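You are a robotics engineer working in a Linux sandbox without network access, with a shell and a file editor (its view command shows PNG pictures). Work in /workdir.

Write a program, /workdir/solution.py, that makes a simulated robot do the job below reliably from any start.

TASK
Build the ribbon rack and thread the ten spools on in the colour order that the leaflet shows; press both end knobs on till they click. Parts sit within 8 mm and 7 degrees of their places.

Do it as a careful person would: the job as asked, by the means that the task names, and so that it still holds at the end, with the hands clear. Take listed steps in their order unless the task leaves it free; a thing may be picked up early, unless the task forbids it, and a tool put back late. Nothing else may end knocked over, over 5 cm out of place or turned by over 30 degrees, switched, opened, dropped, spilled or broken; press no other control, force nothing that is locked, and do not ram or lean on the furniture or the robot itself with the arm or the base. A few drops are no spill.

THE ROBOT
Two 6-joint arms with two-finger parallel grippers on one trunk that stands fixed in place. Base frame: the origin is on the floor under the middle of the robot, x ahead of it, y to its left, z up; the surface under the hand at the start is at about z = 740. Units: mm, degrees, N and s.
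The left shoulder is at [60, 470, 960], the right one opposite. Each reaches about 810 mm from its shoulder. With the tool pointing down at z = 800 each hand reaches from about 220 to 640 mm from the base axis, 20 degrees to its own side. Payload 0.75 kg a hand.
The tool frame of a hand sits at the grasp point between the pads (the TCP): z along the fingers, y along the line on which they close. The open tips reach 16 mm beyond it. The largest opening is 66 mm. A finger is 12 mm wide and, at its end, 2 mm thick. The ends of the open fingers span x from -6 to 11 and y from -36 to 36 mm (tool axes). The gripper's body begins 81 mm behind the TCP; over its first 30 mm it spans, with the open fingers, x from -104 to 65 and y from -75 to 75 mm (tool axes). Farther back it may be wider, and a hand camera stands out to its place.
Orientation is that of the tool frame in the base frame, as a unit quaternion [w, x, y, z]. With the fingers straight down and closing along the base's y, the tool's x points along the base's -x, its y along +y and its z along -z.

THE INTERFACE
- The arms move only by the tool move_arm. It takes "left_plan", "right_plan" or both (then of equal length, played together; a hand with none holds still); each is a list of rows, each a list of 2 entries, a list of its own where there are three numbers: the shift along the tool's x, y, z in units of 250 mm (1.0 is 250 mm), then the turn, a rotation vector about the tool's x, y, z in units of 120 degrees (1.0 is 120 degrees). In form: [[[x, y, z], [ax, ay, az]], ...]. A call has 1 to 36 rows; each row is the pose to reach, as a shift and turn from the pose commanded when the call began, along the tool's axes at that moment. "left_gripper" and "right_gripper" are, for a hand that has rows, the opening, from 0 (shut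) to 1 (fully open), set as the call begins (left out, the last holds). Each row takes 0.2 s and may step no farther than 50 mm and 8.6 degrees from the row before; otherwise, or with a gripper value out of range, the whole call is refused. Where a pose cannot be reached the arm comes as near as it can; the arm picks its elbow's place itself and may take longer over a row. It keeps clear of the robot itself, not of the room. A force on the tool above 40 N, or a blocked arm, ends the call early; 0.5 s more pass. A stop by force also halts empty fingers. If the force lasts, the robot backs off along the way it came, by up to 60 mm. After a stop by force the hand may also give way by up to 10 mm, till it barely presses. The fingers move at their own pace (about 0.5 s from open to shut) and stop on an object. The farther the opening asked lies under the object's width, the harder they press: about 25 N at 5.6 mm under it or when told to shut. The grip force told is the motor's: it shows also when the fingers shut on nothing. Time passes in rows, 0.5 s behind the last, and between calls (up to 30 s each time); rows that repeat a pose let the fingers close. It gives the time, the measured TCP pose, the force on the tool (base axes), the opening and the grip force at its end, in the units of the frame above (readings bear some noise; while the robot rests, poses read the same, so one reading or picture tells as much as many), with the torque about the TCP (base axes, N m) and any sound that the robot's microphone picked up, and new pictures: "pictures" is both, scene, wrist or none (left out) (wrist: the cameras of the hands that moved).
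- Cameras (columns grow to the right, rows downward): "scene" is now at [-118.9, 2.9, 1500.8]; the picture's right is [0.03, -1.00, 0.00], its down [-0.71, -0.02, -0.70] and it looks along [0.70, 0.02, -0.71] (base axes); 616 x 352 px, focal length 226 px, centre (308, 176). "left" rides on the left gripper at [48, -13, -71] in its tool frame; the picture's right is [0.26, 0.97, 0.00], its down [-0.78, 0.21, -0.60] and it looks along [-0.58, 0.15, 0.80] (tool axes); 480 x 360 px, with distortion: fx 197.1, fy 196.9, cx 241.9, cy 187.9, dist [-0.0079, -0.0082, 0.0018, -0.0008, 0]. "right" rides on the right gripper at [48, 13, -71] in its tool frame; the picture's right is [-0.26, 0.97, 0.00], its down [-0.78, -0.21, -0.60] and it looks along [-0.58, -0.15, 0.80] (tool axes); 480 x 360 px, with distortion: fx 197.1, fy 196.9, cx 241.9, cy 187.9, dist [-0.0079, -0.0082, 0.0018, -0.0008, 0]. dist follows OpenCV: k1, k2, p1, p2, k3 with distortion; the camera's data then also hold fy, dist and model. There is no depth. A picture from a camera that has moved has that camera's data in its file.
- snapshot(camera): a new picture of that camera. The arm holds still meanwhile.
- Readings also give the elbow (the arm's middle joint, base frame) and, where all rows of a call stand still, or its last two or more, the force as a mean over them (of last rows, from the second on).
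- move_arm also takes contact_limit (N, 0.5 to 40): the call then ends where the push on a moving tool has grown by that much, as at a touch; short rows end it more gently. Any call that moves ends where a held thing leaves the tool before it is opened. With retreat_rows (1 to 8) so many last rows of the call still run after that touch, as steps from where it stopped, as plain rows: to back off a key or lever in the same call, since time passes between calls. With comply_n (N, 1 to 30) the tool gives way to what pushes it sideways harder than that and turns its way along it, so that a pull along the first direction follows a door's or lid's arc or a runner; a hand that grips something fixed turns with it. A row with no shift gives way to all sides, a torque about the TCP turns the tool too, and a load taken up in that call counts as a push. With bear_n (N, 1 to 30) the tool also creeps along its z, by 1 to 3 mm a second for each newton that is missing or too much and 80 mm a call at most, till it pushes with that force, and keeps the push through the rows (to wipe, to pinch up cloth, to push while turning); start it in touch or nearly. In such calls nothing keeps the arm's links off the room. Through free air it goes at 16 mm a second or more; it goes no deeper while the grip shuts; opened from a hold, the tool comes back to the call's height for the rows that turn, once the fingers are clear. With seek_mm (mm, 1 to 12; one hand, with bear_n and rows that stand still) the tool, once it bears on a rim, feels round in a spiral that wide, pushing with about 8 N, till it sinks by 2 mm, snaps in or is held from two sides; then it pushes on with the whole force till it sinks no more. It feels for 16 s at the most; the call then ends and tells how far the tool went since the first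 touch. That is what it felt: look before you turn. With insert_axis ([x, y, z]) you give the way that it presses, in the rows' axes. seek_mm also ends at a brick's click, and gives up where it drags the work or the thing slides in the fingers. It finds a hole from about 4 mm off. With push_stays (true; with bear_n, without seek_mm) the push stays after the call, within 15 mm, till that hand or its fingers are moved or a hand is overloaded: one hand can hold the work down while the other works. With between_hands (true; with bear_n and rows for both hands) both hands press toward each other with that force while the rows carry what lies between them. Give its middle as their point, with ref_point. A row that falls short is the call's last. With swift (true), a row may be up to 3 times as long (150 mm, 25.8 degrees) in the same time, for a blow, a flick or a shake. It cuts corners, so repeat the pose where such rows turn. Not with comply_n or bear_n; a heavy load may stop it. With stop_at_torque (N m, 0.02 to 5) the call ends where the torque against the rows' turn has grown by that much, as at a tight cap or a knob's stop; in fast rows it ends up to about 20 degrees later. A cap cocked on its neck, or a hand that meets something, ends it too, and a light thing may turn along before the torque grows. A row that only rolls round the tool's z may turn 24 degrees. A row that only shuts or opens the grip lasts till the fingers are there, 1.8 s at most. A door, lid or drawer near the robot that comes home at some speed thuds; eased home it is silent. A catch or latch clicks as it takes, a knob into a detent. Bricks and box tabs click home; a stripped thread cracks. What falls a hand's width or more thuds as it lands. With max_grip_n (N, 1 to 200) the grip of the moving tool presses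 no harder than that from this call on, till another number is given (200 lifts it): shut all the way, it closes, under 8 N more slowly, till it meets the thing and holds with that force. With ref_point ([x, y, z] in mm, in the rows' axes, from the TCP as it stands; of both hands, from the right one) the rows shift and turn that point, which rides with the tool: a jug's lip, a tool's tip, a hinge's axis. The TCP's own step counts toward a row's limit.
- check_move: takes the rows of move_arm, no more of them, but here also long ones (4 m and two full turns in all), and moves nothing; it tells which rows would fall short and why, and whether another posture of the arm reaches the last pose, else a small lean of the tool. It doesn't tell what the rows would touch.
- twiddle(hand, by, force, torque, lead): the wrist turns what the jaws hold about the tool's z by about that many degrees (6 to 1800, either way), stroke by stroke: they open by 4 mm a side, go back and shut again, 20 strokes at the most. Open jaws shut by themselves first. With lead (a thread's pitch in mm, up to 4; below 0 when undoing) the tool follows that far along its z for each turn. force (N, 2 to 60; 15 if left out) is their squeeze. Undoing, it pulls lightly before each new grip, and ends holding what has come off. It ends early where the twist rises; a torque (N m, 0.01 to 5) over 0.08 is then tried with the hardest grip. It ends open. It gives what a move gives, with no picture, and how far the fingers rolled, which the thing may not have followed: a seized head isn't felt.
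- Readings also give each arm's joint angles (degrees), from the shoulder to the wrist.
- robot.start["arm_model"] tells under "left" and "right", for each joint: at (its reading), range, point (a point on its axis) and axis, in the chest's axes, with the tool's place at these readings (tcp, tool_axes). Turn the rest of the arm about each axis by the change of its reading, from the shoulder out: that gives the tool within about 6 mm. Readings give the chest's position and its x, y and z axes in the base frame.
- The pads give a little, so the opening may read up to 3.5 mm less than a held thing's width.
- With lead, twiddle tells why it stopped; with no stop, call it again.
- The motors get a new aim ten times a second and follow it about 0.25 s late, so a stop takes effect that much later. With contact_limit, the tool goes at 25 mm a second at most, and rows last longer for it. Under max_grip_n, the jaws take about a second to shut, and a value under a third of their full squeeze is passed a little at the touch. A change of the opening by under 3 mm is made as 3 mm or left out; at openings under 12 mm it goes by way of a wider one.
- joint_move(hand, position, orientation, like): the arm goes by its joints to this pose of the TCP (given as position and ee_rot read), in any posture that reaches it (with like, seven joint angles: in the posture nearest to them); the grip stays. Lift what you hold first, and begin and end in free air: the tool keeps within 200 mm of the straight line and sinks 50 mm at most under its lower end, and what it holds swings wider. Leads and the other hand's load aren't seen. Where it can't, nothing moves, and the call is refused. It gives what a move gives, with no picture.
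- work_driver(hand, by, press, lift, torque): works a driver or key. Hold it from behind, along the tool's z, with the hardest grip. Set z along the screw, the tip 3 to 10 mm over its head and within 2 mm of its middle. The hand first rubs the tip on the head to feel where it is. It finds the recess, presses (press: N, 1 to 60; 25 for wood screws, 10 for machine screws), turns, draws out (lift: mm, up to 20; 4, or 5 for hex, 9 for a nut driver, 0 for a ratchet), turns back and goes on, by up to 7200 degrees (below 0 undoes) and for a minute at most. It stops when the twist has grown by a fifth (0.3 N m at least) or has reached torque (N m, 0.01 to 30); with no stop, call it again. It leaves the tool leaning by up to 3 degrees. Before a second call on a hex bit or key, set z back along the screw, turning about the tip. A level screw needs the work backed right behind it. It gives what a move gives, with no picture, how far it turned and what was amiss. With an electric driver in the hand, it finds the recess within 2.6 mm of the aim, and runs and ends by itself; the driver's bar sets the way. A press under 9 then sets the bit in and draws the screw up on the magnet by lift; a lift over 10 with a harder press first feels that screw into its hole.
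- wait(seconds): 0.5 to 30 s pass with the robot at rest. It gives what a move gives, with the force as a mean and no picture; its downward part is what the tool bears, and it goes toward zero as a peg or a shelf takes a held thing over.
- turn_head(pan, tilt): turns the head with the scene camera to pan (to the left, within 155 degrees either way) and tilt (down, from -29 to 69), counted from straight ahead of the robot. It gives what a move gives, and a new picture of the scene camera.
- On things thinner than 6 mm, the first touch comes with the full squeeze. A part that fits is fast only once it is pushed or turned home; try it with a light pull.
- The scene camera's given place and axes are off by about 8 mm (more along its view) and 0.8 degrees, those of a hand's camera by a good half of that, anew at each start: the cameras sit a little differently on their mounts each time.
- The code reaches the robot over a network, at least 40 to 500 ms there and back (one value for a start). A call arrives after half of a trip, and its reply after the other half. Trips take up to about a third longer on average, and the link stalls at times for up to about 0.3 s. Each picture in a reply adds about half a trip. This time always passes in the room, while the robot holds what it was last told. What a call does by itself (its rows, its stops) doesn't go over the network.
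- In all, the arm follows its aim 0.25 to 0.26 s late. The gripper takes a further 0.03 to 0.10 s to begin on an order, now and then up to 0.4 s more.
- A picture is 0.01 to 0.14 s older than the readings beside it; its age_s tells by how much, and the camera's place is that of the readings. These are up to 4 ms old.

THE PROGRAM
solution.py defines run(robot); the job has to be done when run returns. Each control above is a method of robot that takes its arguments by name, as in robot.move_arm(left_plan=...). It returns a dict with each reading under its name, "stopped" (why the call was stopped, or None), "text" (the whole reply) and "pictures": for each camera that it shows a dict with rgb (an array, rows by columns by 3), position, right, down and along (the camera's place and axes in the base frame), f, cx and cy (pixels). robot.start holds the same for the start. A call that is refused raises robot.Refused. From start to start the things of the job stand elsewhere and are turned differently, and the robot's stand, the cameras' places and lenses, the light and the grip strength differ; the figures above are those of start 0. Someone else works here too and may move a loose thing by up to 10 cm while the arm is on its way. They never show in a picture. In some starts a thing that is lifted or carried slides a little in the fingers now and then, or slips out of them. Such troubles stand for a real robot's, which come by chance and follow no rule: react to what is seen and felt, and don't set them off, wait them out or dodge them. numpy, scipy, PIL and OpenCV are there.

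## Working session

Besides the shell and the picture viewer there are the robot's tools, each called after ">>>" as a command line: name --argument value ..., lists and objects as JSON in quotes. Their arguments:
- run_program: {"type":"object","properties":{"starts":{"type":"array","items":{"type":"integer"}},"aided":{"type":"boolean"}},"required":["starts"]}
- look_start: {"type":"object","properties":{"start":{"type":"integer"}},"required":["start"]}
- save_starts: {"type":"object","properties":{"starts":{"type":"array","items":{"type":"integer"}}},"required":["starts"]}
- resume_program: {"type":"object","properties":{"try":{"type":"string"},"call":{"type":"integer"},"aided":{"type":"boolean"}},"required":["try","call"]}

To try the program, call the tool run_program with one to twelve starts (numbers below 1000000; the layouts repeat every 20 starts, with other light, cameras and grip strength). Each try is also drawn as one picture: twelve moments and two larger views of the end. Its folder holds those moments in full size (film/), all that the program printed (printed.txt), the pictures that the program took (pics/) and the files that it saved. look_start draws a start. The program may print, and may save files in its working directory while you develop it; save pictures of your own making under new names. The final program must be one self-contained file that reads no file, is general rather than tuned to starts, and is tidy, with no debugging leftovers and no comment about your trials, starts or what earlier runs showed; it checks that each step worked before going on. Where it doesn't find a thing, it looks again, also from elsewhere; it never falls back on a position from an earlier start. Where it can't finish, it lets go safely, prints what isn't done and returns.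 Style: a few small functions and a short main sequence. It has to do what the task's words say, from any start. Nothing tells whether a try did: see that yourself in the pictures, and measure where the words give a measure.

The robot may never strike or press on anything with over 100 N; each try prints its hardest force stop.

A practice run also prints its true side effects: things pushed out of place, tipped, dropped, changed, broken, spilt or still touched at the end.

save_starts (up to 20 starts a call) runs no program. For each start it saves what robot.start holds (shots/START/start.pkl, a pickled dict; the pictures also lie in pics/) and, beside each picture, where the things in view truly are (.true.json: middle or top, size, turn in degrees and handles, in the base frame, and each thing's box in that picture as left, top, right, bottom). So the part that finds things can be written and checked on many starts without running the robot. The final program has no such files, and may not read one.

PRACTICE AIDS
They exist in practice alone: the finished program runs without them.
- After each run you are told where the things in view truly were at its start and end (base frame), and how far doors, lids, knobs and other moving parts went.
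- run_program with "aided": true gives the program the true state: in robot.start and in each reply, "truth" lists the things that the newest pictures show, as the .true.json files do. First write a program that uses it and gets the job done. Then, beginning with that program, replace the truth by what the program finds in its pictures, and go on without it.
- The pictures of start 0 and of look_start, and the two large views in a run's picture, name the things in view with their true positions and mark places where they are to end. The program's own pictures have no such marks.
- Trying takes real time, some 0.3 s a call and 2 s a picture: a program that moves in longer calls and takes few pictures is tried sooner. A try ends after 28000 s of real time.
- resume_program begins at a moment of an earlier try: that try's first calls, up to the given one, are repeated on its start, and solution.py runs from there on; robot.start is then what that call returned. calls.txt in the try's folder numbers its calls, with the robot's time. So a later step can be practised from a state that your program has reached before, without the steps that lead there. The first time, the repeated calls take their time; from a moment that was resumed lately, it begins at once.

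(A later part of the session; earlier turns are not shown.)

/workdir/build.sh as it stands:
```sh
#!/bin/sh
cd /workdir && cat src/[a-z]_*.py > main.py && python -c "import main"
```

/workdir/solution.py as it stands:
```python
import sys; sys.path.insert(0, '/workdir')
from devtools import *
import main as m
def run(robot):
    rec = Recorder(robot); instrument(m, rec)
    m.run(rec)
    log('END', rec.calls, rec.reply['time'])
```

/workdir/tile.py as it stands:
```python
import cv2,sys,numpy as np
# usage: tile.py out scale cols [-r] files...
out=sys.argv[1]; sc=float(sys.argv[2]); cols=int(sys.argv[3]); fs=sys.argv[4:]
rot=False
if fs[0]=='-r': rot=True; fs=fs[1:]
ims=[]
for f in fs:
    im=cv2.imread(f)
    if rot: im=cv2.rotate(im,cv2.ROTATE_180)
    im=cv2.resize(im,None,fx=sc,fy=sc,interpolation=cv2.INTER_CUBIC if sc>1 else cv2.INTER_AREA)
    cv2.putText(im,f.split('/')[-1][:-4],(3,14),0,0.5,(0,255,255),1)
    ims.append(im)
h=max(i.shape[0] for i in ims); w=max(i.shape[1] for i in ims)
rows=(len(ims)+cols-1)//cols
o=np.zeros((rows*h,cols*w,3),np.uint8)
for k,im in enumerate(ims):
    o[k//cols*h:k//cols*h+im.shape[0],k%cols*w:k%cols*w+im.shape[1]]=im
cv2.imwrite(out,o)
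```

View /workdir/runs/050_start4012/film.png

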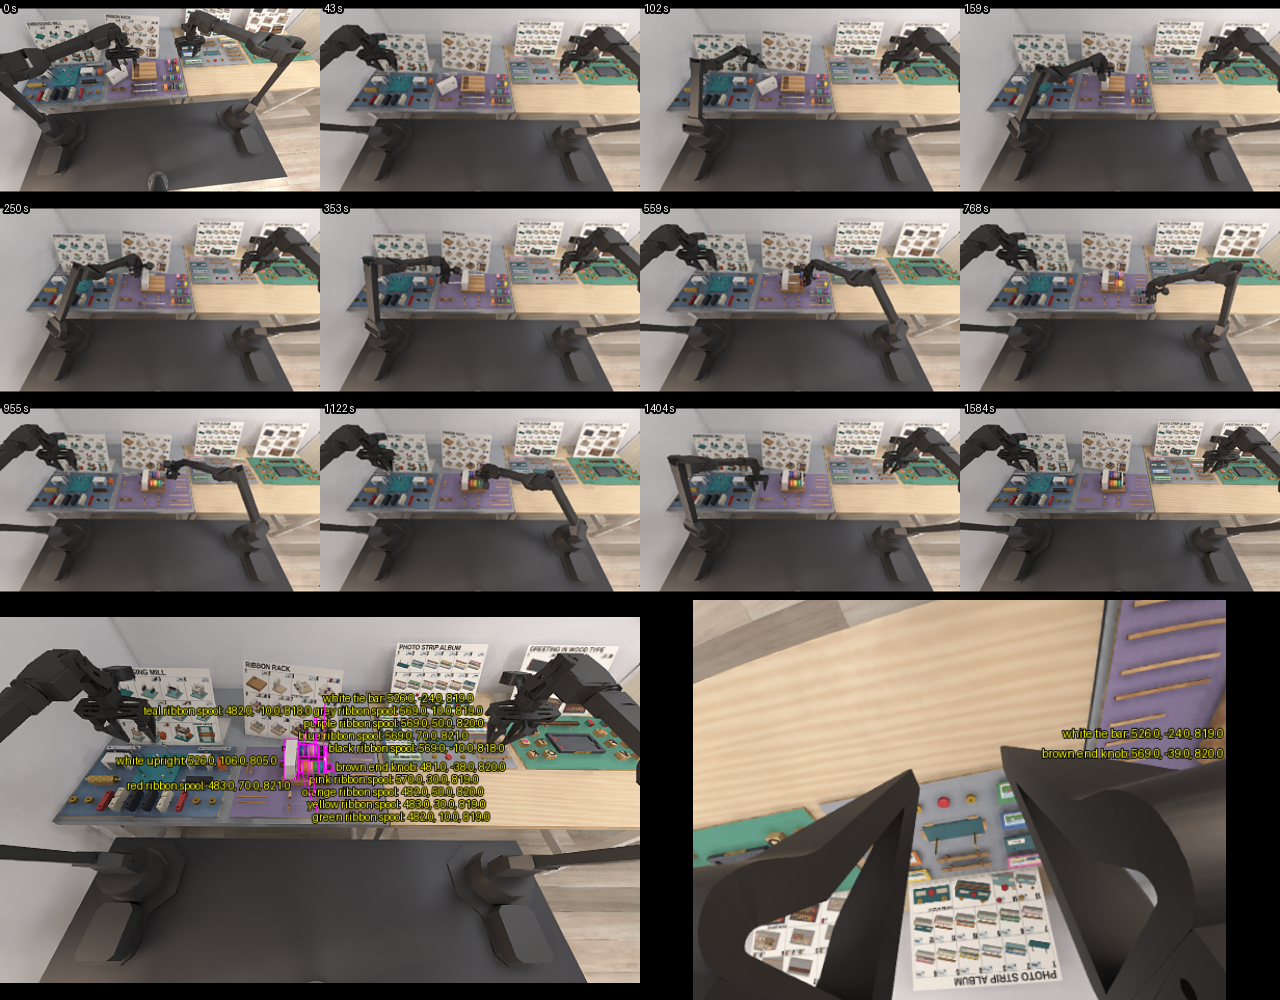

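```bash
cd /workdir && ls && ./build.sh && cmp main.py main_050.py && wc main.py && ls runs/050_start4012 && ls runs/050_start4012/ov | tail -8 && ls runs/050_start4012/pics | tail -8 && ls runs/050_start4012/film
```

```text
__pycache__
armdata.pkl
ba.pkl
base0.py
base1017.pkl
build.sh
ck371_1017.pkl
crop.py
dev.py
dev_knob.py
dev_rods.py
dev_sq.py
devtools.py
e1.py
e2.py
e3.py
e4.py
e5.py
e6.py
e7.py
ed.py
fingers.pkl
fsets.pkl
full.py
m1.txt
m2.txt
main.py
main_050.py
mock.py
mode.txt
p1.py
p2.py
p3.py
p4.py
p5.py
pics
playback.py
plot.py
pnp0.py
poses0.pkl
replay.py
res.py
rods.py
rp.py
runs
shots
show.sh
solution.py
src
src_036
src_045
src_047
src_048b
src_050
start0
t1.py
t10.py
t11.py
t12.py
t13.py
t14.py
t15.py
t16.py
t17.py
t18.py
t19.py
t2.py
t2.txt
t20.py
t21.py
t22.py
t23.py
t3.py
t30.py
t31.py
t32.py
t33.py
t34.py
t35.py
t36.py
t37.py
t38.py
t39.py
t4.py
t40.py
t41.py
t42.py
t43.py
t44.py
t45.py
t5.py
t50.py
t51.py
t52.py
t53.py
t6.py
t60.py
t61.py
t62.py
t63.py
t64.py
t65.py
t66.py
t7.py
t70.py
t71.py
t72.py
t73.py
t74.py
t75.py
t76.py
t77.py
t78.py
t79.py
t8.py
t80.py
t9.py
tile.py
tints.py
view
vis0.py
  2162  12708 102449 main.py
calls.txt
ck
ck_step000.pkl
ck_step018.pkl
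ck_step042.pkl
ck_step097.pkl
ck_step149.pkl
ck_step174.pkl
ck_step200.pkl
ck_step224.pkl
ck_step250.pkl
ck_step276.pkl
ck_step300.pkl
ck_step327.pkl
ck_step352.pkl
ck_step378.pkl
ck_step402.pkl
ck_step460.pkl
ck_step518.pkl
ck_step584.pkl
film
film.png
log.txt
ov
pics
printed.txt
replies.pkl
solution.py
555.jpg
567.jpg
579.jpg
580.jpg
585.jpg
586.jpg
587.jpg
588.jpg
644_left.json
644_left.png
646_left.json
646_left.png
647_left.json
647_left.png
648_left.json
648_left.png
00_0s.png
01_43s.png
02_102s.png
03_159s.png
04_250s.png
05_353s.png
06_559s.png
07_768s.png
08_955s.png
09_1122s.png
10_1404s.png
11_1584s.png
```

```bash
cd /workdir && sed -n 1,420p main.py
```

```text
"""Builds the ribbon rack of the leaflet with two arms.

The kit, its parts and both arms form one tree of frames. A Kalman filter fits the edges of their
models to the hand cameras' pictures, which also calibrates the arms. A planner picks hand and grasp
for each part, and each step is checked in new pictures. Units are mm, degrees and N.
"""
import contextlib
import functools
import itertools

import cv2
import numpy as np
from numpy.linalg import inv, norm, solve
from scipy.linalg import block_diag
from scipy.spatial import ConvexHull
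from scipy.spatial.transform import Rotation

# ---------------------------------------------------------------- poses

X, Y, Z = np.eye(3)
RANDOM = np.random.default_rng(0)


def pose(place=(0, 0, 0), turn=(0, 0, 0)):
    """4 x 4 pose(s) from place(s) and rotation vector(s)."""
    place, turn = np.broadcast_arrays(np.asarray(place, float), np.asarray(turn, float))
    T = np.zeros(place.shape[:-1] + (4, 4))
    matrices = Rotation.from_rotvec(np.radians(turn).reshape(-1, 3)).as_matrix()
    T[..., :3, :3] = matrices.reshape(place.shape + (3,))
    T[..., :3, 3] = place
    T[..., 3, 3] = 1
    return T


def stepped(steps):
    """Pose(s) from shift and turn in one vector."""
    return pose(steps[..., :3], steps[..., 3:])


def turned(axis, angles):
    return pose(turn=np.multiply.outer(angles, axis))


def placed(T, points):
    return np.asarray(points) @ np.swapaxes(T[..., :3, :3], -1, -2) + T[..., None, :3, 3]


def gap(A, B):
    """Shift and turn from B to A, along the axes of B."""
    D = inv(B) @ A
    return np.r_[D[:3, 3], Rotation.from_matrix(D[:3, :3]).as_rotvec(degrees=True)]


def combinations(*choices):
    return np.array(list(itertools.product(*choices)))


def unit(v):
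    return v / np.maximum(norm(v, axis=-1, keepdims=True), 1e-9)


def angle(a, b):
    return np.degrees(np.arccos(np.clip(np.sum(unit(a) * unit(b), -1), -1, 1)))


def twists(T):
    """The world twists (6 x 6, mm and rad) of unit shifts and turns along a frame's own axes."""
    R, spin = T[:3, :3], np.radians(T[:3, :3])
    return np.block([[R, np.cross(T[:3, 3], spin.T).T], [np.zeros((3, 3)), spin]])


# ---------------------------------------------------------------- shapes

# Each paint: mean and spread of log(red / green), log(blue / green) and log brightness.
PAINTS = {
    "any": (0, 0, 0, 9, 9, 9),
    "mat": (.09, .22, 0, .03, .05, .45),
    "wood": (.22, -.29, .1, .06, .09, .55),
    "slot": (.27, -.32, -.3, .06, .09, .5),
    "white": (.02, -.02, .4, .04, .05, .45),
    "hole": (.03, -.03, -.5, .2, .2, .8),
    "steel": (.01, .02, .35, .05, .07, .6),
    "brown": (.28, -.16, -.5, .07, .09, .45),
    "bore": (.28, -.1, -2.1, .15, .15, .6),
    "card": (.03, -.02, .4, .07, .08, .6),
    "hand": (0, 0, -1, .1, .1, .6),
    "red": (.95, .03, -.3, .28, .1, .55),
    "orange": (.54, -.68, 0, .12, .25, .55),
    "yellow": (.13, -.95, .15, .07, .3, .6),
    "green": (-.58, -.53, -.1, .17, .16, .55),
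    "teal": (-.75, .04, -.1, .25, .06, .55),
    "blue": (-.38, .55, -.1, .16, .14, .55),
    "purple": (.38, .64, -.1, .12, .15, .55),
    "pink": (.49, .28, .3, .11, .07, .55),
    "grey": (-.02, .04, .2, .045, .05, .45),
    "black": (0, .04, -.75, .06, .07, .45),
}
PAINT = {name: k for k, name in enumerate(PAINTS)}
PAINT_MEAN, PAINT_SPREAD = np.hsplit(np.array(list(PAINTS.values()), float), 2)


class Shape:
    def __init__(self, paint, corners):
        self.paint, self.corners = PAINT[paint], np.array(corners, float)
        self.middle = (self.corners.min(0) + self.corners.max(0)) / 2
        self.bound = norm(self.corners - self.middle, axis=1).max()


class Block(Shape):
    """A convex polyhedron. Its edges carry a sample every `pitch` mm, or none."""

    def __init__(self, paint, corners, pitch=4):
        super().__init__(paint, corners)
        hull = ConvexHull(self.corners)
        self.planes = np.unique(hull.equations.round(6), axis=0)
        self.points, self.tangents = np.zeros((2, 0, 3))
        for face, others in enumerate(hull.neighbors if pitch else []):
            for k, other in enumerate(others):
                if face < other and hull.equations[face, :3] @ hull.equations[other, :3] < .95:
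                    a, b = self.corners[np.delete(hull.simplices[face], k)]
                    count = int(norm(b - a) / pitch) + 1
                    along = (np.arange(count)[:, None] + .5) / count
                    self.points = np.vstack([self.points, a + along * (b - a)])
                    self.tangents = np.vstack([self.tangents, [unit(b - a)] * count])

    def edges(self, eye):
        return self.points, self.tangents

    def hit(self, eye, rays):
        """How far each ray goes to this shape, and which face it meets."""
        slope = rays @ self.planes[:, :3].T + 1e-12
        reach = -(self.planes[:, :3] @ eye + self.planes[:, 3]) / slope
        entries = np.where(slope < 0, reach, -np.inf)
        enter, leave = entries.max(1), np.where(slope > 0, reach, np.inf).min(1)
        return np.where((enter > 0) & (enter < leave), enter, np.inf), entries.argmax(1)

    def distance(self, points):
        return (points @ self.planes[:, :3].T + self.planes[:, 3]).max(-1)


class Drum(Shape):
    """A cylinder whose axis runs along y."""

    def __init__(self, paint, radius, ends, x=0., z=0.):
        self.radius, self.ends, self.axis = radius, ends, np.array([x, 0, z])
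        ring = turned(Y, np.linspace(0, 360, int(12 + radius), endpoint=False))[:, :3, 0]
        super().__init__(paint, np.vstack([self.axis + radius * ring + y * Y for y in ends]))
        self.tangents = np.tile(np.cross(ring, Y), (2, 1))
        self.stations = np.linspace(*ends, int((ends[1] - ends[0]) / 3) + 2)[1:-1, None] * Y

    def edges(self, eye):
        out = (eye - self.axis) * (1, 0, 1)
        lean = min(self.radius / norm(out), 1)
        sides = [unit(out) * lean + np.cross(unit(out), Y) * s * np.sqrt(1 - lean ** 2) for s in (1, -1)]
        points = np.vstack([self.corners] + [self.axis + self.radius * s + self.stations for s in sides])
        return points, np.vstack([self.tangents, np.tile(Y, (2 * len(self.stations), 1))])

    def hit(self, eye, rays):
        flat, start = rays[:, ::2], (eye - self.axis)[::2]
        square = (flat ** 2).sum(1) + 1e-12
        middle = -(flat @ start) / square
        half = middle ** 2 - (start @ start - self.radius ** 2) / square
        chord = np.sqrt(np.maximum(half, 0))
        caps = np.sort((np.array(self.ends) - eye[1]) / (rays[:, 1:2] + 1e-12), 1)
        enter, leave = np.maximum(middle - chord, caps[:, 0]), np.minimum(middle + chord, caps[:, 1])
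        return np.where((half > 0) & (enter > 0) & (enter < leave), enter, np.inf), enter == caps[:, 0]

    def distance(self, points):
        out = norm((points - self.axis)[..., ::2], axis=-1) - self.radius
        return np.maximum(out, np.maximum(self.ends[0] - points[..., 1], points[..., 1] - self.ends[1]))


def box(paint, x, y, z, pitch=4):
    return Block(paint, list(itertools.product(x, y, z)), pitch)


def around(middle, half):
    return middle - half, middle + half


def loft(paint, sections, pitch=None):
    """A block through rectangles, each given as (z, x range, y range)."""
    return Block(paint, [(x, y, z) for z, xs, ys in sections for x in xs for y in ys], pitch)


# ---------------------------------------------------------------- the kit

# The kit's frame lies on the mat under the middle of the slot; y runs along the rods to their heads.
TABLE_HEIGHT, MAT_THICKNESS = 740, 9
MAT = (-224.8, 134.2), (-351, 212.6)
BASE, BASE_TOP = ((-83.8, 83.8), (-152.9, 34.8)), 27.4
SLOT, SLOT_FLOOR = (around(0, 70.55), around(0, 21.35)), 6.5
SPOOL_RAILS = {-170: (-337, -189.2), -87: (-337, -189.2), -4: (-337, -245), 79: (-337, -245)}
ROD_RESTS = [(x, y) for x in (-133.4, -189.4) for y in (-104.2, -1)]
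HOLES, HOLE_HEIGHT, UPRIGHT_HALF, ROD_DROOP = {"far": 43, "near": -43}, 69.2, 21, .8
ROD_LENGTH, HEAD_LENGTH, TIE_HALF, KNOB_HALF, KNOB_BORE = 169.7, 19, 3.8, 10, 14
SPOOL_WIDTH, SPOOL_PLAY, KNOB_WIDTH = 20, 3.3, 24

# The leaflet's colours on each rod, from the upright outward.
COLOUR_ORDER = {"near": ("red", "orange", "yellow", "green", "teal"),
                "far": ("blue", "purple", "pink", "grey", "black")}

# Where the kit's rails hold each part, which is where it is looked for first.
SPOOL_HOMES = {"green": (-170, -319), "black": (-170, -263), "orange": (-170, -207), "purple": (-87, -319),
               "teal": (-87, -263), "grey": (-87, -207), "yellow": (-4, -319), "blue": (-4, -263),
               "red": (79, -319), "pink": (79, -263)}
ROD_HOMES = {"far": (-133.4, 21.3, 18), "near": (-189.4, 21.3, 18)}
KNOB_HOMES = {"far": (-150.2, 109.2, 11.9), "near": (-150.2, 172.2, 11.9)}
UPRIGHT_HOME, TIE_HOME = (4.8, 93.2, 0), (4.8, 176, 16)


def kit_shapes():
    shapes = [box("mat", *MAT, (-.1, 0), 6)]
    for side in (1, -1):
        shapes += [box("wood", around(x + side * 18.6, 2.9), y, (0, 5.2)) for x, y in SPOOL_RAILS.items()]
        shapes += [box("wood", around(x + side * 8.85, 3.45), around(y, 4.8), (0, 17.8)) for x, y in ROD_RESTS]
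        shapes += [box("wood", around(KNOB_HOMES["far"][0] + side * 12.55, 2.85), (86, 195.6), (0, 4)),
                   box("wood", around(TIE_HOME[0], 25), around(TIE_HOME[1] + side * 7.55, 2.95), (0, 7.9))]
    return shapes


def room_shapes():
    """What the hands keep clear of besides the kit: the table, the leaflets and the kits next to this one."""
    return [box("any", (-260, 400), (-900, 700), (-60, -MAT_THICKNESS), None), box("any", *MAT, (-60, 0), None),
            loft("any", [(-9, (155, 330), (-900, 700)), (250, (275, 330), (-900, 700))]),
            box("any", (-180, 160), (290, 700), (-9, 50), None), box("any", (-180, 160), (-900, -420), (-9, 30), None)]


def within(points, ranges):
    return np.all([(low < points[:, k]) & (points[:, k] < high) for k, (low, high) in enumerate(ranges)], axis=0)


def base_shapes():
    return [box("wood", *BASE, (0, BASE_TOP)), box("slot", *SLOT, around(BASE_TOP, .02))]


def upright_shapes():
    return [box("white", around(0, 69.9), around(0, 20.9), (0, 96.9))] + [
        Drum("hole", 6.2, around(0, 20.92), x, HOLE_HEIGHT) for x in HOLES.values()]


def tie_shapes():
    return [box("white", around(0, 60), around(0, 3.8), around(0, 15.9))] + [
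        Drum("hole", 7.3, around(0, 3.82), x) for x in HOLES.values()]


def rod_shapes():
    return [Drum("steel", 5.5, (-167.7, 0)), Drum("brown", 11.1, (0, .8)), Drum("brown", 11.9, (.8, 16.4)),
            Drum("brown", 9.4, (16.4, 19))]


def knob_shapes():
    return [Drum("brown", 9.6, (-10.3, -7.9)), Drum("brown", 11.9, (-7.9, 9)), Drum("brown", 11.1, (9, 9.8)),
            Drum("bore", 7, (7, 9.82))]


def spool_shapes(colour):
    return [Drum(colour, 22.7, around(0, 8.5)), Drum("card", 24, (-10.1, -8.5)), Drum("card", 24, (8.5, 10.1)),
            Drum(colour, 19.9, around(0, 10.12)), Drum("card", 12, around(0, 10.14)),
            Drum("hole", 8.8, around(0, 10.16))]


# A finger's cross-sections in the tool frame, with y counted outward from its pad.
FINGER = [(16, (-3, 7), (0, 2)), (-20, (-15, 16), (3.7, 17)), (-55, (-29, 28), (7.7, 25)), (-81, (-25, 25), (8.5, 25))]


@functools.cache
def hand_shapes(opening):
    shapes = [box("hand", (-36, 22), around(0, 75), (-110, -81), None),
              box("hand", (-38, 30), around(0, 30), (-225, -110), None),
              box("hand", (-115, -58), around(0, 22), (-148, -88), None),
              box("hand", (40, 66), around(0, 30), (-100, -76), None)]
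    for side in (1, -1):
        sections = [(z, x, side * np.add(y, opening / 2)) for z, x, y in FINGER]
        shapes += [loft("hand", sections[:2]), loft("hand", sections[1:])]
    return shapes


def cast(shapes, eye, rays):
    """For each unit ray: how far it goes to the nearest shape, the paint there and a number for the face."""
    reach, paint, face = np.full(len(rays), np.inf), np.zeros(len(rays), int), np.zeros(len(rays), int)
    for shape in shapes:
        toward = shape.middle - eye
        clear = toward @ toward - shape.bound ** 2
        near = np.flatnonzero(rays @ toward > (np.sqrt(clear) if clear > 0 else -np.inf))
        if len(near):
            length, side = shape.hit(eye, rays[near])
            first = length < reach[near]
            near = near[first]
            reach[near], paint[near], face[near] = length[first], shape.paint, side[first]
    return reach, paint, face


def edges_of(shapes, eye):
    """Points on the edges and outlines of some shapes as an eye sees them, and the edges' directions there."""
    return [np.vstack(column) for column in zip(*[shape.edges(eye) for shape in shapes])]


def skin(shapes, pitch):
    """Points on the outside of some shapes, the way that each faces and its paint."""
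    corners = np.vstack([shape.corners for shape in shapes])
    low, size = corners.min(0), np.ptp(corners, axis=0)
    counts = np.maximum(np.round(size / pitch), 2)
    grid = combinations(*[(np.arange(n) + .5) / n for n in counts]) * size + low
    found = []
    for axis, side in itertools.product(range(3), (1, -1)):
        outward = side * np.eye(3)[axis]
        eye = low + size / 2 + 1e5 * outward
        rays = unit(grid[grid[:, axis] == grid[0, axis]] - eye)
        reach, paint, _ = cast(shapes, eye, rays)
        met = np.isfinite(reach)
        area = np.prod(np.delete(size / counts, axis))
        found.append((eye + rays[met] * reach[met, None], np.tile(area * outward, (met.sum(), 1)), paint[met]))
    return [np.concatenate(column) for column in zip(*found)]


# ---------------------------------------------------------------- what is believed

class Frame:
    """A node of the tree. Six numbers of the filter's state correct its pose within its parent."""

    def __init__(self, name, parent, local=np.eye(4), shapes=()):
        self.name, self.parent, self.local, self.shapes = name, parent, local, shapes

    @property
    def pose(self):
        return self.parent.pose @ self.local if self.parent else self.local

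    def twists(self):
        return twists(self.pose)

    def correct(self, step):
        self.local = self.local @ stepped(step)

    def rides_on(self, other):
        return self is other or self.parent is not None and self.parent.rides_on(other)

    def distance(self, points):
        """How far world points lie outside this frame's shapes."""
        points = placed(inv(self.pose), points)
        return np.min([shape.distance(points) for shape in self.shapes], axis=0)


class Camera(Frame):
    """A camera's frame, with the colour casts of its pictures so far."""

    def __init__(self, name, parent, local=np.eye(4)):
        super().__init__(name, parent, local)
        self.casts = []


def spread(mm, degrees):
    return np.r_[np.broadcast_to(mm, 3), np.broadcast_to(degrees, 3)].astype(float)


class Belief:
    """All frames and the covariance of their errors."""

    def __init__(self):
        self.frames, self.cov = [], np.zeros((0, 0))

    def add(self, frame, doubt):
        self.frames.append(frame)
        self.cov = block_diag(self.cov, np.diag(np.square(doubt)))
        return frame

    def span(self, frame):
        start = 6 * self.frames.index(frame)
        return slice(start, start + 6)

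    def jacobian(self, frame):
        """The world twist of a frame for each number of the state."""
        J = np.zeros((6, len(self.cov)))
        while frame:
            J[:, self.span(frame)] = frame.twists()
            frame = frame.parent
        return J

    def relative(self, frame, other):
        """The same as seen from another frame, as shifts and turns along the first one's axes."""
        return solve(twists(frame.pose), self.jacobian(frame) - self.jacobian(other))

    def correct(self, step):
        for frame, part in zip(self.frames, step.reshape(-1, 6)):
            if part.any():
                frame.correct(part)

    def save(self):
        return [dict(vars(frame)) for frame in self.frames]

    def restore(self, saved):
        for frame, values in zip(self.frames, saved):
            vars(frame).update(values)

    def loosen(self, frame, doubt, keep=1., axes=None):
        """Adds doubt about a frame, along its own axes or others, after scaling down the doubt that there was."""
        span = self.span(frame)
        self.cov[span] *= keep
        self.cov[:, span] *= keep
        steps = doubt * (np.eye(6) if axes is None else solve(twists(frame.pose), twists(axes)))
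        self.cov[span, span] += steps @ steps.T

    def attach(self, frame, parent):
        """Lets a frame ride on another parent from now on."""
        change = np.eye(len(self.cov))
        change[self.span(frame)] = self.relative(frame, parent)
        self.cov = change @ self.cov @ change.T
        frame.local, frame.parent = inv(parent.pose) @ frame.pose, parent

    def put(self, frame, T, doubt):
        frame.local = inv(frame.parent.pose) @ T if frame.parent else T
        self.loosen(frame, doubt, keep=0)

    def bodies(self):
        return [frame for frame in self.frames if frame.shapes]


def render(bodies, eye, rays):
    """Casts rays at several bodies: reach, paint and face of what each meets first."""
    nearest = cast([], eye, rays)
```

```bash
cd /workdir && python tile.py view/end050.png 1.3 3 runs/050_start4012/pics/646_left.png runs/050_start4012/pics/647_left.png runs/050_start4012/pics/648_left.png $(ls runs/050_start4001/pics/*.png | tail -3) $(ls runs/050_start4003/pics/*.png | tail -3) && cp main.py solution.py && tail -5 runs/050_start4012/printed.txt
```

```text
The rack is built.
```

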